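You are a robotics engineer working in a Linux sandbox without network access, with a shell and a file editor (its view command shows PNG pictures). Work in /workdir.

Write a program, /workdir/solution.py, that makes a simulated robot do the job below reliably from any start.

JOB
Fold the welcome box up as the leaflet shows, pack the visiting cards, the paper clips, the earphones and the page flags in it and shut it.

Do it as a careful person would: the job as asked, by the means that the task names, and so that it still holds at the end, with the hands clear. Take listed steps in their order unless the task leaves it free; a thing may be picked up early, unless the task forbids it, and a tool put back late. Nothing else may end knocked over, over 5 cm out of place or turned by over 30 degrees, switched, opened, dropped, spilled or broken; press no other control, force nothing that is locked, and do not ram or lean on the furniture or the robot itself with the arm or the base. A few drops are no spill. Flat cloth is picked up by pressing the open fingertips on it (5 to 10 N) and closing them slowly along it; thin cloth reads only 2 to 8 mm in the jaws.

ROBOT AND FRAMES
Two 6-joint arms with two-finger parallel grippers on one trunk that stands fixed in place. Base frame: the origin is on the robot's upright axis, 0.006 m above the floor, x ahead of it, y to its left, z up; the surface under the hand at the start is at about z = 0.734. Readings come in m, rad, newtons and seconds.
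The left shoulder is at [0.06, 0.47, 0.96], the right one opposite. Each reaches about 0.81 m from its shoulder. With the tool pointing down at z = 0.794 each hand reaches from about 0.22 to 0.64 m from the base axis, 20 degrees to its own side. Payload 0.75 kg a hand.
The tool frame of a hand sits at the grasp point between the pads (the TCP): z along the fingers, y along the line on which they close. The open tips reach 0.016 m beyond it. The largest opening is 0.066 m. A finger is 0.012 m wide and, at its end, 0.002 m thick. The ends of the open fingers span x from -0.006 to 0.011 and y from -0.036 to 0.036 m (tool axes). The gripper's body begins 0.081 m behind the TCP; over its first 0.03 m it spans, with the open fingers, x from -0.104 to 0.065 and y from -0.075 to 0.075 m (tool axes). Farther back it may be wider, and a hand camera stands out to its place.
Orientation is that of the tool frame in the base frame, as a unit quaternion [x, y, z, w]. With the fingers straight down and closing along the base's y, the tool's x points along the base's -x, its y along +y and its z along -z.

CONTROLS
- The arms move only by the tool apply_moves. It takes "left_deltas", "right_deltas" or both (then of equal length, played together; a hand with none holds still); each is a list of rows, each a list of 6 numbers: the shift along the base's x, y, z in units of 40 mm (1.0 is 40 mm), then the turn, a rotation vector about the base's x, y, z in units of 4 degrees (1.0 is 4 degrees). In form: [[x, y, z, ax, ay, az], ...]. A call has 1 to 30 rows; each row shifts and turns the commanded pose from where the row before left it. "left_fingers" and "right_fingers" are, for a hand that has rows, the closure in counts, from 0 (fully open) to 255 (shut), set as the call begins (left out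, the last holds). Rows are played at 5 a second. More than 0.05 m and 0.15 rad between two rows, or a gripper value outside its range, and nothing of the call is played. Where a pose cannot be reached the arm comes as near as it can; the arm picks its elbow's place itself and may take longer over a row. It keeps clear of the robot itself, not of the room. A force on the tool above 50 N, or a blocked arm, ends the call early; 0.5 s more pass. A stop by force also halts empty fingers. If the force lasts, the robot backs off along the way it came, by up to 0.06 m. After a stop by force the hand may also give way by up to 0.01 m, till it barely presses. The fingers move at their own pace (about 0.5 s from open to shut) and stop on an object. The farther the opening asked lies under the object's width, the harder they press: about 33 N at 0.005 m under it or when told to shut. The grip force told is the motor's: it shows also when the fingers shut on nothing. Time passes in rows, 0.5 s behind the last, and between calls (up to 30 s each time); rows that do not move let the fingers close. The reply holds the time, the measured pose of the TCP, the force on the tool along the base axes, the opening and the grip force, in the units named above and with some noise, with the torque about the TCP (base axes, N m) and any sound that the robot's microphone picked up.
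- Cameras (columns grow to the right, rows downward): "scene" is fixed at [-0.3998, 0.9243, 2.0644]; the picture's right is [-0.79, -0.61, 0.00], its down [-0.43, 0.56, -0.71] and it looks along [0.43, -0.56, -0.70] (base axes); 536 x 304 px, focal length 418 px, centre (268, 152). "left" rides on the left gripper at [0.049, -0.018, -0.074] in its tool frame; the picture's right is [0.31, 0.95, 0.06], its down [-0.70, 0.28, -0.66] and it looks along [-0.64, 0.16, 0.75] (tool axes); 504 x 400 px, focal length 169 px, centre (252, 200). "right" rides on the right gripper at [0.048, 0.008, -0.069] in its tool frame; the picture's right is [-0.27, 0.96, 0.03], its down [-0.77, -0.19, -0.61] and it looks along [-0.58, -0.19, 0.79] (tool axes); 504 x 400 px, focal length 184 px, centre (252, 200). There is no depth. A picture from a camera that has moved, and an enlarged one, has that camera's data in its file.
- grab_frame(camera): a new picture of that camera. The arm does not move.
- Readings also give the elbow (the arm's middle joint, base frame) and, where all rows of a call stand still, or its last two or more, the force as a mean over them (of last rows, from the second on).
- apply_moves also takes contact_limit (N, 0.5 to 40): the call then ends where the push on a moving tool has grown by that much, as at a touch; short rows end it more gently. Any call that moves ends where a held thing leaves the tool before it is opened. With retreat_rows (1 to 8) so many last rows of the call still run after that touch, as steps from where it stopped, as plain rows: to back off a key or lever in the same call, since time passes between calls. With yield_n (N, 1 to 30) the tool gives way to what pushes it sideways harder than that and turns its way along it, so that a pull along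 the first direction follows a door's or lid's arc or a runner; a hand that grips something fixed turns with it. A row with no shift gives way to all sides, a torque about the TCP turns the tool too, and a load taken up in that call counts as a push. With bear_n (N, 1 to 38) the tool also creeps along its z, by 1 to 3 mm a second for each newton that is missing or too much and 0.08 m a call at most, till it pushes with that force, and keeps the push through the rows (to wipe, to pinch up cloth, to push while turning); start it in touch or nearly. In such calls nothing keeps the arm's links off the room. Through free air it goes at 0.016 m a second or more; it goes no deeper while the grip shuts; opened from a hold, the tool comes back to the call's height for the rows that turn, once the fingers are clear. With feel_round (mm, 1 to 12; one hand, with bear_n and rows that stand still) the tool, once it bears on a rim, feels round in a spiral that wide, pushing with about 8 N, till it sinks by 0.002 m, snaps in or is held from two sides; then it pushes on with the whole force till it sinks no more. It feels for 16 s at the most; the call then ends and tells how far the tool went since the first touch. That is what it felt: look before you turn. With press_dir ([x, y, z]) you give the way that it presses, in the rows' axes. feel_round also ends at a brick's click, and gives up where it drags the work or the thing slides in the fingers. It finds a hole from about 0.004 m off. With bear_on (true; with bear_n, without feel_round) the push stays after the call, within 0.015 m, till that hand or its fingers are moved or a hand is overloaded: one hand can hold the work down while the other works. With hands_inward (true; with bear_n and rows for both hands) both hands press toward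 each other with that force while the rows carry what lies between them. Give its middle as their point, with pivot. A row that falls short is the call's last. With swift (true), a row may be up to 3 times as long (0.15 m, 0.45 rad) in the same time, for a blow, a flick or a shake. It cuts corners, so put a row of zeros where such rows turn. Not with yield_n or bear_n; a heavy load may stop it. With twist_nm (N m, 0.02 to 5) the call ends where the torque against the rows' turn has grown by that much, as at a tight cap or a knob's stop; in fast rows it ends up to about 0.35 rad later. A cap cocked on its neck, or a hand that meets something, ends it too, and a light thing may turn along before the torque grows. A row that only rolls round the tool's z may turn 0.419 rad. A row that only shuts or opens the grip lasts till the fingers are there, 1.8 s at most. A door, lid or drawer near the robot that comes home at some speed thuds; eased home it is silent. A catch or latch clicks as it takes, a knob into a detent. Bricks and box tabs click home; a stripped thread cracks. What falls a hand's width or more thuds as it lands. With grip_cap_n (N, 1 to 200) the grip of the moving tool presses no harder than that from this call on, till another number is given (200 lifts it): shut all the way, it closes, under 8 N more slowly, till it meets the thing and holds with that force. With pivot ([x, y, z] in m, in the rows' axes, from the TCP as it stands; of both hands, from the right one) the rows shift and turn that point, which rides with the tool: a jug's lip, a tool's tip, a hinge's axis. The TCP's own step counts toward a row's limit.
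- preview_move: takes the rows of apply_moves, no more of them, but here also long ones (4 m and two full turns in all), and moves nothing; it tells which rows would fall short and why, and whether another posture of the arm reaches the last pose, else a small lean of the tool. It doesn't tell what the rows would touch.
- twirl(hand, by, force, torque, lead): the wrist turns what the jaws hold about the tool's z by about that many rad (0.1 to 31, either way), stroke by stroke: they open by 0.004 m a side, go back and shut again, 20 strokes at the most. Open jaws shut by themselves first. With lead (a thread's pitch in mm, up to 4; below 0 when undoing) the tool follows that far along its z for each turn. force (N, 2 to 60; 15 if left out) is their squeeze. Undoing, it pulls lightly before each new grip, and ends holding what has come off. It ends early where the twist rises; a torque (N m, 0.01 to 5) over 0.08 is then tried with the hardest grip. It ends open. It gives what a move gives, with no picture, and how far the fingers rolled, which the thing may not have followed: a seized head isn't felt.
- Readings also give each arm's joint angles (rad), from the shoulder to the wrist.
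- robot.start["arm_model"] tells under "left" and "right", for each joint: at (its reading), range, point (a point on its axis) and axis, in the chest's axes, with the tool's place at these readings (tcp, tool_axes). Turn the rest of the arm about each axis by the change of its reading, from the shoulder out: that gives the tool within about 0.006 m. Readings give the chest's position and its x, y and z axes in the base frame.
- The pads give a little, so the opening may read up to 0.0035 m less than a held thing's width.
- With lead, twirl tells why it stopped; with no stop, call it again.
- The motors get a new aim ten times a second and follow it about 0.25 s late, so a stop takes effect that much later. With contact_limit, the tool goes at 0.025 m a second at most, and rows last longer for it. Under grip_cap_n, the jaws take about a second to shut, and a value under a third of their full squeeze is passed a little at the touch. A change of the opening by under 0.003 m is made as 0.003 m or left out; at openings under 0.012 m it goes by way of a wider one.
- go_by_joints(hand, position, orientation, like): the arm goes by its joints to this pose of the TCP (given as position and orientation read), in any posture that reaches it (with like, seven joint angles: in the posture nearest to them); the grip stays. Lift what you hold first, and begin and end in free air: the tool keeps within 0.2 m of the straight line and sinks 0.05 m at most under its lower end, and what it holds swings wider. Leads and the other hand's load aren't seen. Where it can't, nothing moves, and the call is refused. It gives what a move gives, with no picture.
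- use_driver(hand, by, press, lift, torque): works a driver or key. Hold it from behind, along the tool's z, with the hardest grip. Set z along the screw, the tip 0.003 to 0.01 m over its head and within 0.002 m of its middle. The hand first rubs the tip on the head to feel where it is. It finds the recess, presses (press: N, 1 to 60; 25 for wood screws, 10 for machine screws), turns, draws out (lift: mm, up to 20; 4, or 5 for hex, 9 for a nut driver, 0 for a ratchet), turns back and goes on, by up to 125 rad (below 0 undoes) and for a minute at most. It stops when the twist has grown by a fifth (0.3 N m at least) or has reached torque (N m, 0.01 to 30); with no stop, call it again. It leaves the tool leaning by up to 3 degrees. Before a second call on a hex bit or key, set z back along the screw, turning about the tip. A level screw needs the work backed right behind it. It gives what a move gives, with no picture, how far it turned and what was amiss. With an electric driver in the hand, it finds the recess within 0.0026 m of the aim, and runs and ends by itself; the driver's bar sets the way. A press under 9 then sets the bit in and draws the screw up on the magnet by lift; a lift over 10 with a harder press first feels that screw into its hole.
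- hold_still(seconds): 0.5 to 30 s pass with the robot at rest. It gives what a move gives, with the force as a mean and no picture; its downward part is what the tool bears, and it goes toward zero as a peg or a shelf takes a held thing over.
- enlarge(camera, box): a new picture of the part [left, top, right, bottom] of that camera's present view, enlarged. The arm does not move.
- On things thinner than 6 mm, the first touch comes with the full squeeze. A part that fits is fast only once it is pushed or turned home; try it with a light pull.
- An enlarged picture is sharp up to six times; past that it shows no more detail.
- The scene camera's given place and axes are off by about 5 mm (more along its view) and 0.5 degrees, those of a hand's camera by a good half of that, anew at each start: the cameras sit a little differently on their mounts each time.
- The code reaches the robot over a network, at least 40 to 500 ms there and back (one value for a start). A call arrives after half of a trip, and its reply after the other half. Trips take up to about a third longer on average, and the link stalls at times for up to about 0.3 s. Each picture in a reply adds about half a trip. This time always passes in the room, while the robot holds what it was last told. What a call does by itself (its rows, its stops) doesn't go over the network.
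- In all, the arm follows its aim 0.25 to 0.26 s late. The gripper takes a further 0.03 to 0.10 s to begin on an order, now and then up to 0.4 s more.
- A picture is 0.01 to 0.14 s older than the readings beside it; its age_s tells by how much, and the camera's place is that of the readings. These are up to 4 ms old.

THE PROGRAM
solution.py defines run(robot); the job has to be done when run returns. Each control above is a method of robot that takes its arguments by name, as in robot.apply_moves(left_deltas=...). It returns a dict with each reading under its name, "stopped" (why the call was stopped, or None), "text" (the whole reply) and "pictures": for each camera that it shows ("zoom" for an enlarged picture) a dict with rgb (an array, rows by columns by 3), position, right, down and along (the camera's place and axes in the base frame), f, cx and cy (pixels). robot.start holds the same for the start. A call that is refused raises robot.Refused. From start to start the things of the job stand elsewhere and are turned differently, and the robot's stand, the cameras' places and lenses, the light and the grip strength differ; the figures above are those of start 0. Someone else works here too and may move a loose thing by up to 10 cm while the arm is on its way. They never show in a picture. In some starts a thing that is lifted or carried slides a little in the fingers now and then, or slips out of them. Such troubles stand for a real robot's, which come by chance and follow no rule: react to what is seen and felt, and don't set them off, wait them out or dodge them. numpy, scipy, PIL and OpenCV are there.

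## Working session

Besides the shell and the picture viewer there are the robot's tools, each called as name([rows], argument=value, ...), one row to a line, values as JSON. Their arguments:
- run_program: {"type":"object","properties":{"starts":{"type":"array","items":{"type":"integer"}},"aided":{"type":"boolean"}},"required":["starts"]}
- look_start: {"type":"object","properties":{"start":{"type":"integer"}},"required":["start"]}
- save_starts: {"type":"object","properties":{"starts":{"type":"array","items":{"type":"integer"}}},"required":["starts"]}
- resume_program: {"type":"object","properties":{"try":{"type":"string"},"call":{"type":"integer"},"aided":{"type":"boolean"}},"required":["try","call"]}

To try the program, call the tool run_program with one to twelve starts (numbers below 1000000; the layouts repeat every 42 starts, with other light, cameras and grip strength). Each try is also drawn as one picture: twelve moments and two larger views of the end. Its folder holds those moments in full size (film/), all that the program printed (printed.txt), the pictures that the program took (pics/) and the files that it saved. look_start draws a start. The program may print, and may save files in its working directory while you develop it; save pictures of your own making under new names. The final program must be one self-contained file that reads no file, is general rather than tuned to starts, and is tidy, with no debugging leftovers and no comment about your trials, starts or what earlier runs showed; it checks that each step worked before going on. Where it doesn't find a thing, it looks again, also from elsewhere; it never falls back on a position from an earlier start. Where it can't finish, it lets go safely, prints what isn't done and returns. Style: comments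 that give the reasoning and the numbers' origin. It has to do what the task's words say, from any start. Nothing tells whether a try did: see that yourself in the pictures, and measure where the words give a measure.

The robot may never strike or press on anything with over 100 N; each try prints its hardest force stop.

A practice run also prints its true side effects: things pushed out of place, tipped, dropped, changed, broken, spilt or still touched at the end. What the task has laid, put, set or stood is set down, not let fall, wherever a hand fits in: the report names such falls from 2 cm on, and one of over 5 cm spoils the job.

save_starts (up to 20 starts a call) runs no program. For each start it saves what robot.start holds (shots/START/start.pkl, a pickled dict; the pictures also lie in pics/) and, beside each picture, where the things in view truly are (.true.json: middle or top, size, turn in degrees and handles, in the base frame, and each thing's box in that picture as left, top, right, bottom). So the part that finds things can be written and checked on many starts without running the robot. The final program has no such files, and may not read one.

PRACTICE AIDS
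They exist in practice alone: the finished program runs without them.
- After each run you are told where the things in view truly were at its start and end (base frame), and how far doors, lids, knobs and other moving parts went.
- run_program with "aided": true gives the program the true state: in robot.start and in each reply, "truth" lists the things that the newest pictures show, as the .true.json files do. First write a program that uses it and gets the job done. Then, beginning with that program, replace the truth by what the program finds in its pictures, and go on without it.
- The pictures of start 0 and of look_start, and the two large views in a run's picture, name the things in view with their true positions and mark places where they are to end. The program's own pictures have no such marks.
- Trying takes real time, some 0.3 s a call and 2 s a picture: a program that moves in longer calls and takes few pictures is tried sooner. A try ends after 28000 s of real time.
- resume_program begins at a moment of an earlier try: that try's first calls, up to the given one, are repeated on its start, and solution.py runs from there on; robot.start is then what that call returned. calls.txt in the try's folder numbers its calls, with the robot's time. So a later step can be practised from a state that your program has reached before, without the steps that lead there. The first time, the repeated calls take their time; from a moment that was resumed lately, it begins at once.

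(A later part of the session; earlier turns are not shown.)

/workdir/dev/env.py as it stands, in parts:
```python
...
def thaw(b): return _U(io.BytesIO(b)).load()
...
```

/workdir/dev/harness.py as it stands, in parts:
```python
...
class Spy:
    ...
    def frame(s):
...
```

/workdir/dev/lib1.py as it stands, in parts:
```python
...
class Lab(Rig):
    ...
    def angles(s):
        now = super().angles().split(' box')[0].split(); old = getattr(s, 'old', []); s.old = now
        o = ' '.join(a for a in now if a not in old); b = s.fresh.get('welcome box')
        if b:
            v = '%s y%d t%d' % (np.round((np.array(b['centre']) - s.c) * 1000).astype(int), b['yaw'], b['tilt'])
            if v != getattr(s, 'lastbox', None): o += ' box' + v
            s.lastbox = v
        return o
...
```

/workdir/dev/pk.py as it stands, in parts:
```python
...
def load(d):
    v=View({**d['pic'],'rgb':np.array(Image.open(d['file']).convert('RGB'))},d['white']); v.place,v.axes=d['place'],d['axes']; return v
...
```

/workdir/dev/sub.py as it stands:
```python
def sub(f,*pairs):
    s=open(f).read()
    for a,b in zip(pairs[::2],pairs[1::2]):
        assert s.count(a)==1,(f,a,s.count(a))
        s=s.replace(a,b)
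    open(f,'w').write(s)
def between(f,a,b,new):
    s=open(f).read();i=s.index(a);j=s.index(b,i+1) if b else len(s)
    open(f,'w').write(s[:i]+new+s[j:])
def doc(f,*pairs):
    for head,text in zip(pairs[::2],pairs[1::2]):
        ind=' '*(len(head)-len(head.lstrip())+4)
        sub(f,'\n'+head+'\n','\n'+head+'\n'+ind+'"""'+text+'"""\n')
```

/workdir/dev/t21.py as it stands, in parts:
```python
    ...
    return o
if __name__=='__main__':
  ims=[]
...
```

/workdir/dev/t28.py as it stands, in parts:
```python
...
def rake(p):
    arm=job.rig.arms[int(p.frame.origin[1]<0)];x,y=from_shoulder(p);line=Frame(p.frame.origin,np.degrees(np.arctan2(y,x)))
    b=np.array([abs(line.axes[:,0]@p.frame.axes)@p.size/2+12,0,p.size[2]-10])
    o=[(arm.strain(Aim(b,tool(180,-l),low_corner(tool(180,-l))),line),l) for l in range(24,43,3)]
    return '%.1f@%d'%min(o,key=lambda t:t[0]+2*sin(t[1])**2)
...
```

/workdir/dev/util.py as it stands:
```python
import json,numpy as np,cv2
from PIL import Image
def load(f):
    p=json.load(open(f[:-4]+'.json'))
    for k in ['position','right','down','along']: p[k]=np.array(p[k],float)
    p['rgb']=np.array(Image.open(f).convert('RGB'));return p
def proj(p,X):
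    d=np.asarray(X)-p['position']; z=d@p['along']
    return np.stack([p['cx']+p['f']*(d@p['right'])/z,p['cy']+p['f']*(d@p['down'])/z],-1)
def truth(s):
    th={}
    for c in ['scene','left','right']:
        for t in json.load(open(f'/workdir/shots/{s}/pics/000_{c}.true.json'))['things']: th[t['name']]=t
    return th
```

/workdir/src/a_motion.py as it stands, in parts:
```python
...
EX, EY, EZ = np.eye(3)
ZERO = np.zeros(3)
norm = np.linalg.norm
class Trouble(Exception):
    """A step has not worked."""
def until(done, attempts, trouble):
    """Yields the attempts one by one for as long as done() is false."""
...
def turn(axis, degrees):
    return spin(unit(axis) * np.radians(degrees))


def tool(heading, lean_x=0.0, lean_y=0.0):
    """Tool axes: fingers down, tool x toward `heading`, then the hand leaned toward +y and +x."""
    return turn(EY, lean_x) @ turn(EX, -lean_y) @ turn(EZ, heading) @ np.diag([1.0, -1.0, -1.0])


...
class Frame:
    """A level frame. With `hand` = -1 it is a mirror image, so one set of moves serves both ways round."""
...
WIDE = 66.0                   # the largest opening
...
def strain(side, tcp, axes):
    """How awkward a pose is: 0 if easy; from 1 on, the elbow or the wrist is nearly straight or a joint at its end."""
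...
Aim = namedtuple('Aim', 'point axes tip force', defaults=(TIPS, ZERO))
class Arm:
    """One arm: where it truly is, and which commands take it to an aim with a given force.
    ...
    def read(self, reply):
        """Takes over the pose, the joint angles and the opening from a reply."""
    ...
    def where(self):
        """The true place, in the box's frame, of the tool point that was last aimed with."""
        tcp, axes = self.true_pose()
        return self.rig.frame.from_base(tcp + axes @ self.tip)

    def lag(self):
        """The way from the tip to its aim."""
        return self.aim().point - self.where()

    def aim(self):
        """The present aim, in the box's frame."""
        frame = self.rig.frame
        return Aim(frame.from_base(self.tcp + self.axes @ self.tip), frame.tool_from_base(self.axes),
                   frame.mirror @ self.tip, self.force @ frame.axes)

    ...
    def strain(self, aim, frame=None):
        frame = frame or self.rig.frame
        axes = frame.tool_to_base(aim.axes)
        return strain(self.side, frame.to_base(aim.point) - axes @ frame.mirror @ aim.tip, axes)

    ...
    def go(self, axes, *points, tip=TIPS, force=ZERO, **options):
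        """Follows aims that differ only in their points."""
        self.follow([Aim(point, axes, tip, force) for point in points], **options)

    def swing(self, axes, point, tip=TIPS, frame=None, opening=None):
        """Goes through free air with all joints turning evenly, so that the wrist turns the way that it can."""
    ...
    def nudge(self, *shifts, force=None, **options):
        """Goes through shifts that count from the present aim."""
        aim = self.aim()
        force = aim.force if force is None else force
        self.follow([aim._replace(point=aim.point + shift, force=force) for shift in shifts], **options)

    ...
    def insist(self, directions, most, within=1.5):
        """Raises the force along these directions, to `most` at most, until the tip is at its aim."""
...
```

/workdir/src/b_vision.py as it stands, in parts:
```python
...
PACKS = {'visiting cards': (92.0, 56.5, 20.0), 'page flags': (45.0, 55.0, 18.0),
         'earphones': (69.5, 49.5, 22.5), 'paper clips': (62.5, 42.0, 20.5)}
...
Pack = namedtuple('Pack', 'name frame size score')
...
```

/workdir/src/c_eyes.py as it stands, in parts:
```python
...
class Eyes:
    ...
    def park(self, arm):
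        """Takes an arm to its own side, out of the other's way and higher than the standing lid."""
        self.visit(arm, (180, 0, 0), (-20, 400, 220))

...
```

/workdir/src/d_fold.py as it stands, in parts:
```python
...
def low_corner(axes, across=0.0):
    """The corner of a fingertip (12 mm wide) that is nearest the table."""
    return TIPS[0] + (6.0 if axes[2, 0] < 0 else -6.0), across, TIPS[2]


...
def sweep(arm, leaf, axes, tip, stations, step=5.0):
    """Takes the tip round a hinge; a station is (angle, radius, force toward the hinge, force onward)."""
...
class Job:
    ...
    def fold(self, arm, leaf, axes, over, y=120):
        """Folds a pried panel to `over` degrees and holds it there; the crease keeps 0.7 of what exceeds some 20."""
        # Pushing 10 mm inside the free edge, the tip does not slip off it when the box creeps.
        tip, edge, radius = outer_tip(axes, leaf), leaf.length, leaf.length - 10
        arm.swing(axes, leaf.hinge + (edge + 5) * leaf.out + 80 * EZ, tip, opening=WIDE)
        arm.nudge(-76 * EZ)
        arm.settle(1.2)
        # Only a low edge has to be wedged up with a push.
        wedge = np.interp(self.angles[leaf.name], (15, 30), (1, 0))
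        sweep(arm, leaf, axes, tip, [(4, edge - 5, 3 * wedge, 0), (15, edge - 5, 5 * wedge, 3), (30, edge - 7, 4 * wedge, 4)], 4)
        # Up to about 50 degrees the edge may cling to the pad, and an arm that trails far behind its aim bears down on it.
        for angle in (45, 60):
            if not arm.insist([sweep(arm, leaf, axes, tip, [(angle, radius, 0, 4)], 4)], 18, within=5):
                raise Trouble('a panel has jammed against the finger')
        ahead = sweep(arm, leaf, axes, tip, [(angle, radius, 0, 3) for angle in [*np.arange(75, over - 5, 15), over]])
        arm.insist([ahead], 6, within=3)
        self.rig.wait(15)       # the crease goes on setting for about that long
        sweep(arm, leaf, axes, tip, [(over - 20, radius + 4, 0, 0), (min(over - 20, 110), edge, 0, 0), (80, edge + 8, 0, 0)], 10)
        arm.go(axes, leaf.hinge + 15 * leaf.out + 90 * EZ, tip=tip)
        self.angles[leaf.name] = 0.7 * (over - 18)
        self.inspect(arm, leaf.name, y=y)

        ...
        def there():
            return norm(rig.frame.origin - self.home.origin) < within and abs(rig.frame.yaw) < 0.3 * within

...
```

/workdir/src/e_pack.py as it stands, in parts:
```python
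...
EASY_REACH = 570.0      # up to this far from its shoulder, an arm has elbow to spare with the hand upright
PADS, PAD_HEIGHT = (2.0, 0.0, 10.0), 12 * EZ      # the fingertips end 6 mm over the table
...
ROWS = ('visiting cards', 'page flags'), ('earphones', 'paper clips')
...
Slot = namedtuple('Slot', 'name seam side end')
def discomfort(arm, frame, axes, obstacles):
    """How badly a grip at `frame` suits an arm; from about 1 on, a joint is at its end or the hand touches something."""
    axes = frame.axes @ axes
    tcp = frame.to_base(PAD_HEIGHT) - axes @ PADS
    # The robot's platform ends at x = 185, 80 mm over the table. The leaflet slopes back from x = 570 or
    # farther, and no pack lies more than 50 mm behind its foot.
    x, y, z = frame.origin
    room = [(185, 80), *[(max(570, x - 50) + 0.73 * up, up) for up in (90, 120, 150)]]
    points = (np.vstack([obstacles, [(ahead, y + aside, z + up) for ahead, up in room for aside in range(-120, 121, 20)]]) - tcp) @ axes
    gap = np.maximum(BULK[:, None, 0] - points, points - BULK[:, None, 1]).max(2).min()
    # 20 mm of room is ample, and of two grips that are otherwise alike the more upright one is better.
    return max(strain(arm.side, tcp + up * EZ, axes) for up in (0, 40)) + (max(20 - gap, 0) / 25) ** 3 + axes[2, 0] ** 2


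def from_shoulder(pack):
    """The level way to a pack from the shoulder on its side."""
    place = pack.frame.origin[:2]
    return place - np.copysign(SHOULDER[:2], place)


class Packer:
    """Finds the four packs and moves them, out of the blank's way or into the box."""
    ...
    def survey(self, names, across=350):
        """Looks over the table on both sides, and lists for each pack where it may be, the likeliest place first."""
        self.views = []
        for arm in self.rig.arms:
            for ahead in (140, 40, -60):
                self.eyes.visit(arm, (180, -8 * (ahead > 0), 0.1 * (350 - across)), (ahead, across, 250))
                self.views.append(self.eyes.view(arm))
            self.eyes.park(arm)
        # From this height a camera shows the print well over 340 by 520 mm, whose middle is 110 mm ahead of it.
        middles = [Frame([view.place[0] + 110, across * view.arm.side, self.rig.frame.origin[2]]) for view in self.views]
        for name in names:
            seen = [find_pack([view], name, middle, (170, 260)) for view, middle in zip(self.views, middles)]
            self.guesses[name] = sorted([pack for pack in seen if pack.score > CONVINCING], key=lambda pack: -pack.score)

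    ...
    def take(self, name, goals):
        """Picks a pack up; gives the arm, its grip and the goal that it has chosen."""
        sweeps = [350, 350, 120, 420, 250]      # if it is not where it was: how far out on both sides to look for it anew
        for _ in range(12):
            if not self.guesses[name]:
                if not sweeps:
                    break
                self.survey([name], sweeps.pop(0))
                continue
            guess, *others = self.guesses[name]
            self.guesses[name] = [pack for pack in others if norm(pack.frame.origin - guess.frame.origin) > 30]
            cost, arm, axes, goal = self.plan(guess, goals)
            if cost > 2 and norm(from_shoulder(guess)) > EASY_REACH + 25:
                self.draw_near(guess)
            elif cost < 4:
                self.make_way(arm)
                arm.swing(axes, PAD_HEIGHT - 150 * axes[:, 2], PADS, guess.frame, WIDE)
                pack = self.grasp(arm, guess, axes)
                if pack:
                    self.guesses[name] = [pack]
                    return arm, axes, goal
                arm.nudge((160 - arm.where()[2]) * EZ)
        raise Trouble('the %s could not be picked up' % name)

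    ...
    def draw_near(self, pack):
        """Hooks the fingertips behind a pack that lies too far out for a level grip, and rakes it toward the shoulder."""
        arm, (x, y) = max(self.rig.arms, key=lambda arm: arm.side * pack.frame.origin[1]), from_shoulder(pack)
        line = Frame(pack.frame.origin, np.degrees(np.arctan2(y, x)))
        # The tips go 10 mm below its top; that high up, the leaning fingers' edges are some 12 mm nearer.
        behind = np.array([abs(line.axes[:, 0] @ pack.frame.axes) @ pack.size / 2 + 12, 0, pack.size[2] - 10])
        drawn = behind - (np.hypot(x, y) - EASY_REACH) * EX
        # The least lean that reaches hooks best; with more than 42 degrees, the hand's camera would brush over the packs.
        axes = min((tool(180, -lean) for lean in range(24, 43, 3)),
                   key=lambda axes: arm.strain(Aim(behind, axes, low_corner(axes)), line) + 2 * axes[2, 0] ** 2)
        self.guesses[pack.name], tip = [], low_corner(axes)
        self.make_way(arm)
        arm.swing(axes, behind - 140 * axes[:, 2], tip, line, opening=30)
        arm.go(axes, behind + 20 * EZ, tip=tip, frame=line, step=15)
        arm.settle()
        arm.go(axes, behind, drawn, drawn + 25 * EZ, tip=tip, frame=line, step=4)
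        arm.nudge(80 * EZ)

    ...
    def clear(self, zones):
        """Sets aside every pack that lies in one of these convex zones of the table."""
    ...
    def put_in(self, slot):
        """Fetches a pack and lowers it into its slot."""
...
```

```bash
cd /workdir && cp -r src src_old86 && python3 - <<'EOF'
exec(open('dev/sub.py').read())
sub('src/d_fold.py',"""            if not arm.insist([sweep(arm, leaf, axes, tip, [(angle, radius, 0, 4)], 4)], 18, within=5):
                raise Trouble('a panel has jammed against the finger')
""","""            ahead = sweep(arm, leaf, axes, tip, [(angle, radius, 0, 4)], 4)
            for push in until(lambda: arm.lag() @ ahead < 5, (7, 10, 13, 16, 19), 'a panel has jammed against the finger'):
                arm.nudge(ZERO, force=push * ahead)
""")
sub('src/e_pack.py',"""                arm.swing(axes, PAD_HEIGHT - 150 * axes[:, 2], PADS, guess.frame, WIDE)
""","""                # The hand comes down from 150 mm, or from as high as the arm gets out there.
                over = min((PAD_HEIGHT - height * axes[:, 2] for height in (150, 120, 90)),
                           key=lambda point: max(arm.strain(Aim(point, axes, PADS), guess.frame), 1))
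                arm.swing(axes, over, PADS, guess.frame, WIDE)
""","""                arm.nudge((160 - arm.where()[2]) * EZ)
""","""                arm.nudge(max(60 - arm.where()[2], 0) * EZ)
                arm.swing(axes, over, PADS, guess.frame)
""","""        arm.go(axes, behind, drawn, drawn + 25 * EZ, tip=tip, frame=line, step=4)
""","""        arm.go(axes, behind, tip=tip, frame=line, step=4)
        arm.go(leans[0], drawn, drawn + 25 * EZ, tip=tip, frame=line, step=4)       # righting the hand keeps the wrist bent
""","""        axes = min((tool(180, -lean) for lean in range(24, 43, 3)),
                   key=lambda axes: arm.strain(Aim(behind, axes, low_corner(axes)), line) + 2 * axes[2, 0] ** 2)
""","""        leans = [tool(180, -lean) for lean in range(24, 43, 3)]
        axes = min(leans, key=lambda axes: arm.strain(Aim(behind, axes, low_corner(axes)), line) + 2 * axes[2, 0] ** 2)
""")
EOF
cat dev/dry.py; cat dev/env.py; cat src/c_eyes.py; python3 - <<'EOF'
import pickle,numpy as np
L=pickle.load(open('/workdir/dev/layouts.pkl','rb'))
P=np.array([[*t['centre'][:2]] for th in L.values() for n,t in th.items() if n in('visiting cards','paper clips','earphones','page flags')])*1000
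print(len(L),len(P))
for s in (1,-1):
    Q=P[P[:,1]*s>0]; print(s,len(Q),Q.min(0),Q.max(0)); print(Q[np.argsort(-Q[:,0])[:8]].round().tolist()); print(Q[np.argsort(Q[:,0])[:8]].round().tolist()); print(Q[np.argsort(abs(Q[:,1]))[:8]].round().tolist())
EOF
```

```text
import sys,pickle,importlib.util,numpy as np,io,contextlib
sys.path.insert(0,'dev')
n=int(sys.argv[1])
class Dry:
    Refused=KeyError
    def __init__(s):
        s.start=pickle.load(open(f'shots/{n}/start.pkl','rb'));s.r=dict(s.start);s.r['text']='heard: click, click';s.r['stopped']=None
    def apply_moves(s,**k): return s.r
    def hold_still(s,**k): return s.r
    def grab_frame(s,**k): return dict(pictures=s.r['pictures'])
    def enlarge(s,**k): return dict(pictures={'zoom':s.r['pictures']['scene']})
b=io.StringIO(); sys.path.insert(0,'.'); import solution
try:
    with contextlib.redirect_stdout(b): solution.run(Dry())
finally: print('\n'.join(l for l in b.getvalue().split('\n') if 'UNREACH' in l or 'WARN' in l)[:1800] or 'dry ok')
import sys,glob,pickle,json,time;sys.path.insert(0,'/workdir/dev')
exec(''.join(open(f).read() for f in sorted(glob.glob('/workdir/src/*.py'))))
from PIL import Image
from util import truth
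np.set_printoptions(precision=1,suppress=True,linewidth=200)
def true_frame(th):
    loc={'lid':(0,207.2),'left lid wing':(-100.8,210.3),'right lid wing':(100.8,210.3),'lid flap':(0,303.6),'back wall':(0,106.1),'left back ear':(-111,105.7),'right back ear':(111,105.7),'left front ear':(-111,-107.5),'right front ear':(111,-107.5),'inner wall':(0,-161.8),'front wall':(0,-106.3),'wall top':(0,-134.2)}
    A=np.array([v for k,v in loc.items() if 'welcome box '+k in th]);B=1000*np.array([th['welcome box '+k]['centre'][:2] for k in loc if 'welcome box '+k in th])
    a=A-A.mean(0);b=B-B.mean(0);ang=np.degrees(np.arctan2((a[:,0]*b[:,1]-a[:,1]*b[:,0]).sum(),(a*b).sum()));t=th['welcome box']
    return Frame(np.r_[B.mean(0)-turn(EZ,ang)[:2,:2]@A.mean(0),1000*(t['centre'][2]+sum(t['foot_top_z']))/3-1.5],ang)
def overlay(view,*sets,k=1):
    im=cv2.resize(np.uint8(np.clip(view.colour*170,0,255)),None,fx=k,fy=k)
    for P,c in zip(sets,[(0,0,255),(255,0,0),(0,255,0)]):
        for u,v in (view.pixels(P)[view.depth(P)>10]+.5)*k-.5:
            if abs(u)+abs(v)<5000: cv2.circle(im,(int(round(u)),int(round(v))),1,c,-1)
    return im
def sheet(ims,cols,scale=1,f='pics/m.png'):
    h=max(i.shape[0] for i in ims);w=max(i.shape[1] for i in ims);ims=[np.pad(i,((0,h-i.shape[0]),(0,w-i.shape[1]),(0,0))) for i in ims];ims+=[ims[0]*0]*(-len(ims)%cols)
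    Image.fromarray(cv2.resize(np.vstack([np.hstack(ims[i:i+cols]) for i in range(0,len(ims),cols)]),None,fx=scale,fy=scale,interpolation=cv2.INTER_AREA)).save('/workdir/'+f)
import io
class _U(pickle.Unpickler):
    def persistent_load(u,n): return None if n=='spy' else globals()[n]
def thaw(b): return _U(io.BytesIO(b)).load()
def records(run,who=''):
    d=glob.glob('/workdir/runs/%s*'%run)[0];out=[]
    F=sorted(glob.glob(d+'/pics/*.png'),key=lambda f:int(f.split('/')[-1].split('_')[0]));A=pickle.load(open(d+'/state.pkl','rb'))[1];F=F[-len(A):]
    for i,r in enumerate(A):
        if who not in r['caller']: continue
        (cam,p),=r['reply']['pictures'].items();f=[F[i]]
        if not f: continue
        p['rgb']=np.array(Image.open(f[0]).convert('RGB'));r['cam']=cam;r['pic']=p;r['job']=j=thaw(r['job'])
        arm={a.name:a for a in j.rig.arms}.get(cam);r['view']=View(p,j.eyes.white.get(cam,j.eyes.white['scene']),arm);out.append(r)
    return out


# ======================================================================== looking about

# Where the box is folded: from here both hands reach every panel with the leans that they need.
WORK_X = 406.0
# Poses for calibration, (heading, lean_x, lean_y) and place, for the arm on the +y side of the work place.
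# They span the postures of the job, because what is left of the error grows with the distance from them.
SIGHTS = [((180, 0, 14), (0, 150, 160)), ((180, 0, 45), (0, 80, 110)), ((135, -15, 15), (0, 0, 170)),
          ((90, 10, 36), (70, 55, 110)), ((90, -10, 10), (-70, 55, 110)), ((90, 0, 55), (0, 60, 120)),
          ((180, 10, 0), (-20, 110, 150)), ((270, 10, 24), (60, 130, 110)), ((270, -10, 12), (-70, 130, 110)),
          ((270, 0, 40), (0, 0, 100))]
# How large the errors of the readings run, in the order of Arm.zero, give, shift and seat (the task
# gives some mm and 2 to 6 degrees in all; the forearm and the wrist have most of it).
ERRORS = np.array([12, 6, 8, 40, 20, 40] + [0, 0.5, 0.5, 5, 5, 0] + [3000] * 3 + [3000] * 3 + [4] * 3) / 1000
# How far a box on the table may be off in shift (mm) and turn (rad).
LEVEL = [8, 8, 0.5, 0.002, 0.002, 0.05]


class Eyes:
    """Keeps the box's frame, and the `angles` of its creases, up to date from pictures."""

    def __init__(self, rig):
        self.rig, self.angles = rig, defaultdict(float)
        pictures = rig.robot.start['pictures']
        self.white = {name: white_of(picture) for name, picture in pictures.items()}

    def view(self, arm=None):
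        """A new picture from this arm's camera, or from the fixed one."""
        name = arm.name if arm else 'scene'
        return View(self.rig.robot.grab_frame(camera=name)['pictures'][name], self.white[name], arm)

    def visit(self, arm, lean, point):
        """Goes to a pose that is given for the arm on the +y side of the work place."""
        arm.swing(tool(*lean), point, frame=Frame([WORK_X, 0, self.rig.frame.origin[2]], 0, arm.side), opening=WIDE)

    def park(self, arm):
        """Takes an arm to its own side, out of the other's way and higher than the standing lid."""
        self.visit(arm, (180, 0, 0), (-20, 400, 220))

    def find_blank(self):
        """Finds the flat blank roughly, with all three cameras, and makes its frame the one to work in."""
        views = [self.view(arm) for arm in (None, *self.rig.arms)]
        # The task gives the table's height to 1 cm, which will do until calibrate() has measured it.
        frame = locate_box(views, Frame([WORK_X, 0, 740]), {}, (150, 250, 180), 12000)
        # The blank is symmetric, so one with its lid toward -y is the mirror image of one with it toward +y.
        hand = 1 if cos(frame.yaw) > 0 else -1
        self.rig.frame = Frame(frame.origin, (frame.yaw + 90) % 180 - 90, hand)

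    def calibrate(self):
        """Finds the errors of both arms' readings, with the flat blank as the target."""
        views = []
        for arm in self.rig.arms:
            self.park(arm)
        for arm in self.rig.arms:
            for lean, point in SIGHTS:
                self.visit(arm, lean, point)
                views.append(self.view(arm))
            self.park(arm)
        self.fit_errors(views)

    def fit_errors(self, views):
        """Finds the errors under which all these looks put the blank in one and the same place."""
        rig, rough, sightings = self.rig, self.rig.frame, []
        for view in views:
            frame = locate_box([view], rough, {}, (50, 50, 10), 1000)
            fit = fit_box([view], frame, {}, (20, 20, 20, 0.1, 0.1, 0.1), reaches=(25, 16, 12, 8, 5, 3, 2))
            if fit.points > 60 and fit.share > 0.6:       # enough of the outline to fix all six freedoms
                # The arm itself stands within about 0.6 mm and 2 mrad of its model.
                lever = np.eye(6)
                lever[:3, 3:] = np.cross(np.eye(3), fit.shift - frame.from_base(view.place)).T
                scatter = fit.covariance + lever @ np.diag([0.6] * 3 + [0.002] * 3) ** 2 @ lever.T
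                sightings.append((view, (frame.to_base(fit.shift) - view.place) @ view.axes,
                                  view.axes.T @ frame.axes @ spin(fit.swing), np.linalg.cholesky(np.linalg.inv(scatter)).T))

        def misses(x):
            for arm, errors in zip(rig.arms, x[4:].reshape(2, -1) * ERRORS):
                arm.zero, arm.give, arm.shift, arm.seat = np.split(errors, [6, 12, 15])
                arm.aim_here()
            rig.frame = frame = Frame(rough.origin + x[:3], rough.yaw + x[3], rough.hand)
            found = []
            for view, origin, axes, weights in sightings:
                view.correct()
                shift, swing = frame.from_base(view.place + view.axes @ origin), spin_of(frame.axes.T @ view.axes @ axes)
                found.append(weights @ np.append(shift, swing))
            return np.concatenate([*found, x[4:]])

        x = np.ones(4 + 2 * len(ERRORS))       # the blank's shift and yaw, then both arms' errors in units of ERRORS
        for tolerance in (30, 8, 2):      # a look that has fitted the wrong edges counts for less and less
            x = optimize.least_squares(misses, x, loss='cauchy', f_scale=tolerance, max_nfev=10).x
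        # All misses count in standard deviations. They get large if the blank was moved between the looks.
        scatter = np.sqrt((misses(x)[:6 * len(sightings)].reshape(-1, 6) ** 2).mean(1))
        if (scatter < 2.5).sum() < 0.75 * len(views) or abs(x[4:]).max() > 5:
            misses(0 * x)
            raise Trouble('the looks at the blank do not agree')

    def track(self, views, loose=()):
        """Finds where the box has got to, allowing for some play in the `loose` creases; tells whether it is seen."""
        if 20 < self.angles['front wall'] < 80:     # till the raised wall is locked, all three of its creases have play
            loose = list(dict.fromkeys([*loose, *FRONT_WALLS]))
        found = []
        for span in (None, (25, 25, 8), (130, 130, 45)):        # it has stayed, crept, or been moved by someone
            frame = locate_box(views, self.rig.frame, self.angles, span) if span else self.rig.frame
            fit = fit_box(views, frame, self.angles, LEVEL + [15] * len(loose), loose)
            found.append((fit, frame.moved(*fit.shift[:2], np.degrees(fit.swing[2]))))
        fit, frame = max(found, key=lambda pair: pair[0].points)
        seen = fit.points >= 50 and fit.share >= 0.6        # 50 points are 250 mm of edge, more than any one side has
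        if seen:
            self.rig.frame = frame
        return seen

    def glance(self, arm):
        """Checks the box's place past a pack in the hand, which hides too much of it for a wider search."""
        fit = fit_box([self.view(arm)], self.rig.frame, self.angles, LEVEL + [15], ['back wall'])
        if fit.points < 12 or fit.share < 0.7:
            raise Trouble('the box is no longer where it was')
        if np.trace(fit.covariance[:2, :2]) < 1:      # else only edges of one direction are in view
            self.rig.frame = self.rig.frame.moved(*fit.shift[:2], np.degrees(fit.swing[2]))

    def measure(self, views, names):
        """Finds how far one crease, or two in a row, are bent.

        The cut edges show also a panel that stands over the box, but other edges can mimic them.
        So the silhouette decides between what they say, what is expected and a crease that has stayed flat.
        """
        frame, expected, options = self.rig.frame, {name: self.angles[name] for name in names}, []
        for guess in (*scan_creases(views, frame, self.angles, names), expected, dict.fromkeys(names, 5.0)):
            angles = {**self.angles, **guess}
            if angles[names[0]] < 60 or 'lid' in names:       # the silhouette shows these angles more finely
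                angles = fit_box(views, frame, angles, LEVEL + [8] * len(names), names, (8, 5, 3, 2)).angles
            options.append(angles)
        # A later option has to be better by more than the area's noise, about 0.3 %.
        areas = [card_covered(views, frame, angles) * 0.997 ** rank for rank, angles in enumerate(options)]
        self.angles.update(options[np.argmax(areas)])
32 128
1 64 [289. 151.] [681. 454.]
[[681.0, 374.0], [649.0, 151.0], [628.0, 216.0], [615.0, 197.0], [613.0, 375.0], [610.0, 256.0], [607.0, 329.0], [605.0, 355.0]]
[[289.0, 272.0], [314.0, 262.0], [315.0, 275.0], [315.0, 353.0], [322.0, 340.0], [325.0, 301.0], [338.0, 235.0], [346.0, 394.0]]
[[649.0, 151.0], [615.0, 197.0], [605.0, 203.0], [605.0, 213.0], [628.0, 216.0], [348.0, 222.0], [338.0, 235.0], [575.0, 241.0]]
-1 64 [ 300. -511.] [ 712. -258.]
[[712.0, -364.0], [669.0, -398.0], [653.0, -375.0], [648.0, -395.0], [646.0, -402.0], [638.0, -398.0], [626.0, -353.0], [619.0, -403.0]]
[[300.0, -510.0], [315.0, -327.0], [325.0, -422.0], [329.0, -489.0], [340.0, -465.0], [343.0, -357.0], [346.0, -347.0], [348.0, -368.0]]
[[602.0, -258.0], [495.0, -264.0], [531.0, -269.0], [516.0, -289.0], [444.0, -290.0], [561.0, -297.0], [409.0, -303.0], [362.0, -306.0]]
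```

```bash
cd /workdir && cat > dev/t29.py <<'EOF'
# fuzz of the pack paths with a perfect arm
exec(open('dev/env.py').read())
import traceback
from multiprocessing import Pool
S=pickle.load(open('runs/086_start24/state.pkl','rb'))[0]
B=S[min(k for k in S if k>640)]
def trial(seed):
    rng=np.random.default_rng(seed)
    job=thaw(B); rig,P=job.rig,job.packer; hand=rng.choice([1,-1]); z=rng.uniform(728,750)
    rig.frame=job.home=Frame([406+rng.uniform(-6,6),rng.uniform(-8,8),z],0,hand); job.back,job.front=rig.arms[::hand]
    job.angles.update({'back wall':rng.uniform(35,50),'lid':rng.uniform(0,15)})
    notes=[]; 
    def play(rows,openings=None,**k):
        for a in rows: a.q=a.q_aim
        for a,w in (openings or {}).items(): a.opening=max(w,width[0]) if w<5 else w
    rig.play=play
    for a in rig.arms:
        a.settle=lambda within=2: 0
        def set_aim(point,axes,force,a=a):
            Arm.set_aim(a,point,axes,force); q=a.q_aim
            if q[2]<.25 or q[4]<.15 or q[4]>2.15 or abs(q[3])>3.05 or abs(q[5])>3.05 or q[1]>1.21:
                notes.append('LIM %s %s %s'%([f.name for f in traceback.extract_stack() if f.name in('take','look','carry','draw_near','park')][-1],a.aim().point.round(),q.round(2).tolist()))
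        a.set_aim=set_aim
    name=rng.choice(list(PACKS)); size=np.array(PACKS[name],float); width=[size[1]]
    while 1:
        x,y=rng.uniform(280,730),rng.uniform(140,530)*rng.choice([1,-1])
        if (abs(y)>230 or x>590) and not (y*hand>0 and abs(x-406)<170 and abs(y)<350) and np.hypot(x-60,abs(y)-470)<690 and (np.hypot(x-60,abs(y)-470)>520 or rng.random()<.3): break
    true={name:Pack(name,Frame([x,y,z],rng.uniform(0,180)),size,1)}; tag='%d %s hand%d %.0f,%.0f,%.0f yaw%.0f d%.0f'%(seed,name[-5:],hand,x,y,z,true[name].frame.yaw,norm(from_shoulder(true[name])))
    def survey(names,across=350):
        for a in rig.arms: job.eyes.park(a)
        P.guesses[name]=[true[name]]; notes.append('survey')
    P.survey=survey; globals()['find_pack']=lambda *a: true[name]; job.eyes.glance=lambda a:0
    def dn(p):
        Packer.draw_near(P,p); d=from_shoulder(p); d=d*(1-(EASY_REACH+rng.uniform(0,20))/norm(d))
        true[name]=p._replace(frame=Frame(p.frame.origin-[*d,0],p.frame.yaw+rng.uniform(-30,30))); notes.append('rake')
    P.draw_near=dn
    try:
        survey([name]); notes.clear()
        other=[r for r in ROWS if name in r][0]; other=other[1-other.index(name)]; side=rng.choice([1,-1]); end=rng.choice([1,-1])
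        P.put_in(Slot(name,side*(PACKS[other][0]-PACKS[name][0])/2,side,end))
    except Trouble as e:
        notes.append('TROUBLE %s %s'%(e,[f.name for f in traceback.extract_tb(e.__traceback__)][2:6]))
    lim=[n for n in notes if n.startswith('LIM')]
    return tag,[n for n in notes if not n.startswith('LIM')]+lim[:1]
if __name__=='__main__':
    R=Pool(4).map(trial,range(int(sys.argv[1])))
    bad=[(t,n) for t,n in R if any(x[0] in 'LT' for x in n) or n.count('survey')>1]
    for t,n in bad[:40]: print(t,n)
    print(len(bad),'bad;',sum('rake' in n for t,n in R),'raked of',len(R))
EOF
nproc; time OMP_NUM_THREADS=1 python3 dev/t29.py 400 | cut -c1-220
```

```text
2multiprocessing.pool.RemoteTraceback: 
"""
Traceback (most recent call last):
  File "/workdir/dev/t29.py", line 40, in trial
    P.put_in(Slot(name,side*(PACKS[other][0]-PACKS[name][0])/2,side,end))
    ~~~~~~~~^^^^^^^^^^^^^^^^^^^^^^^^^^^^^^^^^^^^^^^^^^^^^^^^^^^^^^^^^^^^^
  File "<string>", line 1992, in put_in
  File "<string>", line 1913, in move
  File "<string>", line 1813, in take
  File "<string>", line 1856, in grasp
  File "<string>", line 1850, in look
  File "<string>", line 872, in view
AttributeError: 'NoneType' object has no attribute 'grab_frame'
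"""

The above exception was the direct cause of the following exception:

Traceback (most recent call last):
  File "/workdir/dev/t29.py", line 46, in <module>
    R=Pool(4).map(trial,range(int(sys.argv[1])))
AttributeError: 'NoneType' object has no attribute 'grab_frame'

real	0m1.112s
user	0m1.458s
sys	0m0.128s
```

```bash
cd /workdir && sed -i 's/job.eyes.glance=lambda a:0/job.eyes.glance=job.eyes.view=lambda a:0/; s/Pool(4)/Pool(2)/' dev/t29.py && time OMP_NUM_THREADS=1 python3 dev/t29.py 400 | cut -c1-220
```

```text
0 hones hand-1 647,-141,734 yaw154 d673 ['rake', 'survey', 'LIM draw_near [292. 108.  16.] [0.51, 1.21, 0.67, 0.01, 0.51, 0.01]']
10 clips hand-1 590,468,733 yaw172 d530 ['LIM carry [36. 35. 18.] [1.04, 1.21, 0.58, -0.43, 1.16, 1.13]']
12 flags hand-1 666,-141,749 yaw97 d690 ['rake', 'survey', 'LIM draw_near [304. 114.  28.] [0.5, 1.24, 0.52, 0.01, 0.63, 0.0]']
24 flags hand1 673,-174,737 yaw148 d681 ['rake', 'survey', 'LIM draw_near [ 309. -153.   24.] [0.45, 1.21, 0.63, 0.01, 0.55, 0.01]']
25 cards hand-1 726,-447,728 yaw41 d666 ['rake', 'survey', 'LIM draw_near [389. 443.  30.] [0.04, 1.24, 0.58, 0.01, 0.57, 0.01]']
44 cards hand-1 710,-300,734 yaw169 d671 ['LIM take [305. 308.  17.] [0.32, 1.21, 0.58, -0.23, 0.97, -2.53]']
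65 cards hand1 665,385,739 yaw87 d611 ['rake', 'survey', 'LIM carry [ 28. -31.  74.] [1.0, 1.25, 0.26, -0.21, 1.52, -2.18]']
93 clips hand-1 717,312,740 yaw6 d676 ['LIM take [ 312. -313.   12.] [0.29, 1.22, 0.57, -0.23, 0.97, -2.71]']
103 flags hand-1 712,261,733 yaw46 d685 ['rake', 'survey', 'LIM draw_near [ 354. -241.   28.] [0.32, 1.24, 0.59, -0.04, 0.59, -0.03]']
123 hones hand1 696,-248,729 yaw160 d673 ['rake', 'survey', 'LIM draw_near [ 344. -225.   28.] [0.34, 1.21, 0.64, 0.01, 0.54, 0.01]']
164 cards hand-1 710,-272,736 yaw123 d679 ['rake', 'survey', 'LIM draw_near [355. 251.  30.] [0.3, 1.22, 0.59, 0.01, 0.57, 0.01]']
176 clips hand1 649,-211,731 yaw125 d643 ['rake', 'survey', 'LIM carry [37. 33. 19.] [1.03, 1.21, 0.58, -0.38, 1.14, 1.16]']
205 clips hand-1 715,490,733 yaw109 d656 ['rake', 'survey', 'LIM carry [36. 35. 16.] [1.04, 1.21, 0.59, -0.43, 1.15, 1.13]']
212 hones hand1 728,388,734 yaw135 d673 ['rake', 'survey', 'LIM draw_near [376. 376.  20.] [0.13, 1.22, 0.65, -0.04, 0.54, -0.03]']
240 hones hand-1 696,-254,728 yaw166 d671 ['rake', 'survey', 'LIM draw_near [345. 235.  24.] [0.33, 1.21, 0.66, 0.01, 0.52, 0.01]']
243 flags hand-1 706,-379,747 yaw125 d652 ['rake', 'survey', 'LIM carry [ 52. -30.  36.] [1.01, 1.21, 0.47, -0.36, 1.23, 1.09]']
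249 clips hand-1 634,357,750 yaw81 d585 ["TROUBLE the left arm cannot reach that far ['move', 'take', 'swing', 'solve']"]
258 flags hand-1 667,-144,747 yaw68 d688 ['rake', 'survey', 'LIM draw_near [299. 116.  28.] [0.5, 1.24, 0.52, 0.01, 0.63, 0.0]']
279 cards hand-1 707,-253,747 yaw2 d683 ["TROUBLE the right arm cannot reach that far ['move', 'take', 'dn', 'draw_near']"]
295 cards hand1 720,301,729 yaw33 d682 ["TROUBLE the left arm cannot reach that far ['move', 'take', 'dn', 'draw_near']"]
321 hones hand1 713,514,748 yaw69 d654 ['rake', 'survey', "TROUBLE the left arm cannot reach that far ['move', 'carry', '<lambda>', 'follow']"]
338 clips hand-1 668,165,749 yaw121 d680 ['rake', 'survey', 'LIM draw_near [ 307. -141.   18.] [0.47, 1.21, 0.62, -0.04, 0.58, -0.03]']
340 clips hand1 669,-158,740 yaw84 d685 ['rake', 'survey', 'LIM draw_near [ 301. -139.   30.] [0.48, 1.22, 0.59, 0.01, 0.58, 0.01]']
346 cards hand-1 700,238,742 yaw43 d681 ['rake', 'survey', 'LIM draw_near [ 354. -225.   30.] [0.35, 1.29, 0.45, -0.04, 0.68, -0.03]']
360 clips hand-1 677,-174,747 yaw61 d684 ['rake', 'survey', 'LIM draw_near [311. 155.  30.] [0.45, 1.22, 0.55, 0.01, 0.61, 0.0]']
375 clips hand1 629,291,748 yaw74 d597 ["TROUBLE the left arm cannot reach that far ['move', 'take', 'swing', 'solve']"]
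390 hones hand-1 702,-265,748 yaw54 d674 ['rake', 'survey', 'LIM draw_near [345. 248.  12.] [0.31, 1.21, 0.63, 0.01, 0.54, 0.01]']
27 bad; 97 raked of 400
real	0m27.180s
user	0m53.400s
sys	0m0.074s
```

```bash
cd /workdir && python3 dev/t28.py > /tmp/a.txt; python3 - <<'EOF'
exec(open('dev/sub.py').read())
sub('src/e_pack.py',"""    # 20 mm of room is ample, and of two grips that are otherwise alike the more upright one is better.
    return max(strain(arm.side, tcp + up * EZ, axes) for up in (0, 40)) + (max(20 - gap, 0) / 25) ** 3 + axes[2, 0] ** 2
""","""    # Close to the pack the arm has to work well; higher up, on its way down, it only has to reach.
    reach = max(share * strain(arm.side, tcp + up, axes) for up, share in ((ZERO, 1), (40 * EZ, 1), (-90 * axes[:, 2], 0.2)))
    # 20 mm of room is ample, and of two grips that are otherwise alike the more upright one is better.
    return reach + (max(20 - gap, 0) / 25) ** 3 + axes[2, 0] ** 2
""","with more than 42 degrees","with more than 45 degrees","range(24, 43, 3)","range(24, 46, 3)")
EOF
sed -i 's/range(24,43,3)/range(24,46,3)/' dev/t28.py; python3 dev/t28.py > /tmp/b.txt; diff /tmp/a.txt /tmp/b.txt; time OMP_NUM_THREADS=1 python3 dev/t29.py 800 | grep -v "1\.2[012], 0\.[456]" | cut -c1-220
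```

```text
1c1
< 1 flags [ 612. -426.  750.] 554 [1.51 0.52 0.63 0.51] 
---
> 1 flags [ 612. -426.  750.] 554 [1.51 0.52 0.63 0.53] 
3c3
< 2 flags [601. 379. 738.] 549 [0.82 0.49 0.57 0.48] 
---
> 2 flags [601. 379. 738.] 549 [0.82 0.49 0.57 0.49] 
5c5
< 4 flags [ 619. -403.  742.] 563 [1.08 0.86 0.96 0.9 ] 
---
> 4 flags [ 619. -403.  742.] 563 [1.08 0.86 1.17 1.17] 
7c7
< 6 flags [604. 328. 742.] 562 [0.54 0.69 0.65 0.85] 
---
> 6 flags [604. 328. 742.] 562 [0.54 0.69 0.72 0.85] 
16c16
< 13 flags [681. 374. 736.] 628 [0.64 0.76 0.83 0.95] 0.1@27
---
> 13 flags [681. 374. 736.] 628 [0.64 0.76 0.95 0.95] 0.1@27
19c19
< 16 flags [610. 256. 748.] 590 [0.48 0.64 0.65 0.79] 
---
> 16 flags [610. 256. 748.] 590 [0.48 0.64 0.79 0.79] 
21c21
< 17 flags [ 648. -395.  734.] 593 [1.46 0.97 1.14 1.04] 
---
> 17 flags [ 648. -395.  734.] 593 [1.46 0.97 1.14 1.06] 
23c23
< 18 flags [605. 203. 734.] 607 [0.82 0.96 0.88 1.12] 0.0@24
---
> 18 flags [605. 203. 734.] 607 [0.82 0.96 0.96 1.12] 0.0@24
31c31
< 24 hones [649. 151. 730.] 670 [99. 99. 99. 99.] 1.1@42
---
> 24 hones [649. 151. 730.] 670 [99. 99. 99. 99.] 0.7@45
65 cards hand1 665,385,739 yaw87 d611 ['rake', 'survey', 'LIM carry [ 28. -31.  74.] [1.0, 1.25, 0.26, -0.21, 1.52, -2.18]']
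103 flags hand-1 712,261,733 yaw46 d685 ['rake', 'survey', 'LIM draw_near [ 354. -241.   16.] [0.32, 1.22, 0.7, -0.04, 0.45, -0.03]']
123 hones hand1 696,-248,729 yaw160 d673 ['rake', 'survey', 'LIM draw_near [ 344. -225.   12.] [0.34, 1.21, 0.73, 0.01, 0.4, 0.01]']
164 cards hand-1 710,-272,736 yaw123 d679 ['rake', 'survey', 'LIM draw_near [355. 251.  14.] [0.3, 1.21, 0.7, 0.01, 0.43, 0.01]']
279 cards hand-1 707,-253,747 yaw2 d683 ['rake', 'survey', 'LIM draw_near [367. 228.  30.] [0.33, 1.29, 0.45, 0.01, 0.6, 0.01]']
295 cards hand1 720,301,729 yaw33 d682 ['rake', 'survey', 'LIM draw_near [371. 279.  30.] [0.26, 1.31, 0.46, -0.04, 0.58, -0.03]']
321 hones hand1 713,514,748 yaw69 d654 ['rake', 'survey', "TROUBLE the left arm cannot reach that far ['move', 'carry', '<lambda>', 'follow']"]
375 clips hand1 629,291,748 yaw74 d597 ["TROUBLE the left arm cannot reach that far ['move', 'carry', '<lambda>', 'follow']"]
762 cards hand1 729,-449,737 yaw57 d669 ['rake', 'survey', 'LIM draw_near [ 387. -450.   10.] [0.04, 1.21, 0.7, 0.01, 0.42, 0.01]']
29 bad; 174 raked of 800
real	0m54.144s
user	1m46.925s
sys	0m0.090s
```

```bash
cd /workdir && cat > dev/t30.py <<'EOF'
__name__='x'
exec(open('dev/t29.py').read())
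_c=Packer.carry
def c(self,arm,width,over,down,aim_anew):
    start=arm.aim(); print('start',start.point,start.axes[:,2].round(2).tolist(),arm.strain(start),'top',over[0].point,[round(arm.strain(a),1) for a in over+down])
    for lean in (0,10,20,30,40):
        print(lean,[round(arm.strain(Aim(np.append(start.point[:2],52+(over[0].point[2]-52)*p), turn(EY, -lean*p) @ start.axes, PADS)),1) for p in (0,.25,.5,.75,1)])
    return _c(self,arm,width,over,down,aim_anew)
Packer.carry=c
for s in sys.argv[1:]: print(trial(int(s)))
EOF
python3 dev/t30.py 321 375 65 | sed 's/np.float64//g'
```

```text
start [231. 505.  12.] [-0.01, 0.21, -0.98] 0.08649076258566431 top [ 37.2 260.  239.7] [(0.0), (0.0), (0.0), (0.7), 99.0, (4.2), (1.5), (0.6), (0.7)]
0 [(0.1), (0.2), (0.6), 99.0, 99.0]
10 [(0.1), (0.1), (0.1), (0.1), (0.3)]
20 [(0.1), (0.0), (0.0), (0.0), (0.0)]
30 [(0.1), (0.0), (0.0), (0.0), (0.0)]
40 [(0.1), (0.0), (0.0), (0.0), (0.0)]
('321 hones hand1 713,514,748 yaw69 d654', ['rake', 'survey', "TROUBLE the left arm cannot reach that far ['move', 'c', 'carry', '<lambda>']"])
start [223.4 295.2  12. ] [0.0, -0.0, -1.0] 0.8811908014544357 top [ 40.8 260.  242.9] [(0.1), (0.0), (0.9), (6.0), (1.1), (0.2), (0.1), (0.1)]
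0 [(1.0), (4.0), 99.0, 99.0, 99.0]
10 [(1.0), (0.6), (0.7), (1.8), 99.0]
20 [(1.0), (0.2), (0.1), (0.1), (0.1)]
30 [(1.0), (0.1), (0.0), (0.0), (0.0)]
40 [(1.0), (0.0), (0.0), (0.0), (0.0)]
('375 clips hand1 629,291,748 yaw74 d597', ["TROUBLE the left arm cannot reach that far ['move', 'c', 'carry', '<lambda>']"])
start [227.2 394.5  12. ] [0.0, -0.21, -0.98] 0.03670692046647916 top [ 28.5 260.  244.3] [(0.0), (0.0), (0.0), (0.4), (4.5), (2.2), (1.1), (0.5), (0.5)]
0 [(0.0), (0.1), (0.2), (1.2), 99.0]
10 [(0.0), (0.0), (0.0), (0.0), (0.1)]
20 [(0.0), (0.0), (0.0), (0.0), (0.0)]
30 [(0.0), (0.0), (0.0), (0.0), (0.0)]
40 [(0.0), (0.0), (0.0), (0.0), (0.0)]
('65 cards hand1 665,385,739 yaw87 d611', ['rake', 'survey', 'LIM carry [ 28. -31.  74.] [1.0, 1.25, 0.26, -0.21, 1.52, -2.18]'])
```

```bash
cd /workdir && python3 - <<'EOF'
exec(open('dev/sub.py').read())
sub('src/e_pack.py',"""    reach = max(share * strain(arm.side, tcp + up, axes) for up, share in ((ZERO, 1), (40 * EZ, 1), (-90 * axes[:, 2], 0.2)))
""","""    reach = max(share * strain(arm.side, tcp + up, axes)
                for up, share in ((ZERO, 1), (40 * EZ, 1), (90 * EZ, 0.25), (-90 * axes[:, 2], 0.25)))
""")
EOF
python3 dev/t28.py > /tmp/b.txt; diff /tmp/a.txt /tmp/b.txt | grep "^[<>]"; time OMP_NUM_THREADS=1 python3 dev/t29.py 1600 | grep -v "1\.2[012], 0\.[4567]" | cut -c1-220
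```

```text
< 1 flags [ 612. -426.  750.] 554 [1.51 0.52 0.63 0.51] 
> 1 flags [ 612. -426.  750.] 554 [1.51 0.52 0.63 0.54] 
< 2 flags [601. 379. 738.] 549 [0.82 0.49 0.57 0.48] 
> 2 flags [601. 379. 738.] 549 [0.82 0.49 0.57 0.5 ] 
< 4 flags [ 619. -403.  742.] 563 [1.08 0.86 0.96 0.9 ] 
> 4 flags [ 619. -403.  742.] 563 [1.08 0.86 1.17 1.17] 
< 6 flags [604. 328. 742.] 562 [0.54 0.69 0.65 0.85] 
> 6 flags [604. 328. 742.] 562 [0.54 0.69 0.75 0.85] 
< 11 cards [ 626. -353.  744.] 578 [1.16 1.01 1.01 1.01] 
< 11 hones [604. 266. 744.] 581 [0.72 1.31 0.71 0.78] 
> 11 cards [ 626. -353.  744.] 578 [1.16 1.01 1.02 1.01] 
> 11 hones [604. 266. 744.] 581 [0.72 1.32 0.71 0.78] 
< 13 flags [681. 374. 736.] 628 [0.64 0.76 0.83 0.95] 0.1@27
> 13 flags [681. 374. 736.] 628 [0.64 0.76 0.95 0.95] 0.1@27
< 16 flags [610. 256. 748.] 590 [0.48 0.64 0.65 0.79] 
> 16 flags [610. 256. 748.] 590 [0.48 0.64 0.79 0.79] 
< 17 flags [ 648. -395.  734.] 593 [1.46 0.97 1.14 1.04] 
> 17 flags [ 648. -395.  734.] 593 [1.46 0.97 1.14 1.06] 
< 18 flags [605. 203. 734.] 607 [0.82 0.96 0.88 1.12] 0.0@24
< 18 clips [ 638. -398.  734.] 582 [1.71 0.84 0.85 0.85] 
> 18 flags [605. 203. 734.] 607 [0.82 0.96 0.98 1.12] 0.0@24
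> 18 clips [ 638. -398.  734.] 582 [1.71 0.85 0.85 0.85] 
< 24 hones [649. 151. 730.] 670 [99. 99. 99. 99.] 1.1@42
> 24 hones [649. 151. 730.] 670 [99. 99. 99. 99.] 0.7@45
65 cards hand1 665,385,739 yaw87 d611 ['rake', 'survey', 'LIM carry [ 28. -31.  74.] [1.0, 1.25, 0.26, -0.21, 1.52, -2.18]']
279 cards hand-1 707,-253,747 yaw2 d683 ['rake', 'survey', 'LIM draw_near [367. 228.  30.] [0.33, 1.29, 0.45, 0.01, 0.6, 0.01]']
295 cards hand1 720,301,729 yaw33 d682 ['rake', 'survey', 'LIM draw_near [371. 279.  30.] [0.26, 1.31, 0.46, -0.04, 0.58, -0.03]']
321 hones hand1 713,514,748 yaw69 d654 ['rake', 'survey', "TROUBLE the left arm cannot reach that far ['move', 'carry', '<lambda>', 'follow']"]
853 hones hand1 727,301,734 yaw4 d688 ['rake', 'survey', 'LIM draw_near [370. 296.  32.] [0.26, 1.25, 0.57, -0.04, 0.54, -0.03]']
938 clips hand1 688,188,733 yaw23 d689 ['rake', 'survey', 'LIM draw_near [322. 164.  30.] [0.43, 1.23, 0.62, -0.04, 0.51, -0.03]']
950 flags hand-1 698,-211,731 yaw150 d689 ['rake', 'survey', 'LIM draw_near [337. 191.  28.] [0.39, 1.23, 0.63, 0.01, 0.48, 0.01]']
967 flags hand1 674,-156,733 yaw147 d690 ['rake', 'survey', 'LIM draw_near [ 314. -135.   28.] [0.48, 1.23, 0.63, 0.01, 0.48, 0.01]']
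58 bad; 330 raked of 1600
real	1m44.431s
user	3m25.577s
sys	0m0.088s
```

```bash
cd /workdir; cat src/*.py > solution.py && python3 -c "import solution; print('ok')" && (python3 -m pyflakes solution.py 2>&1 | head); awk 'length>140' solution.py | wc -l; wc solution.py; grep -n "open(\|pickle\|truth\|sleep" solution.py; cp -r src src_old87
```

```text
ok
python3.13: No module named pyflakes
0
  2018  15059 112477 solution.py
```

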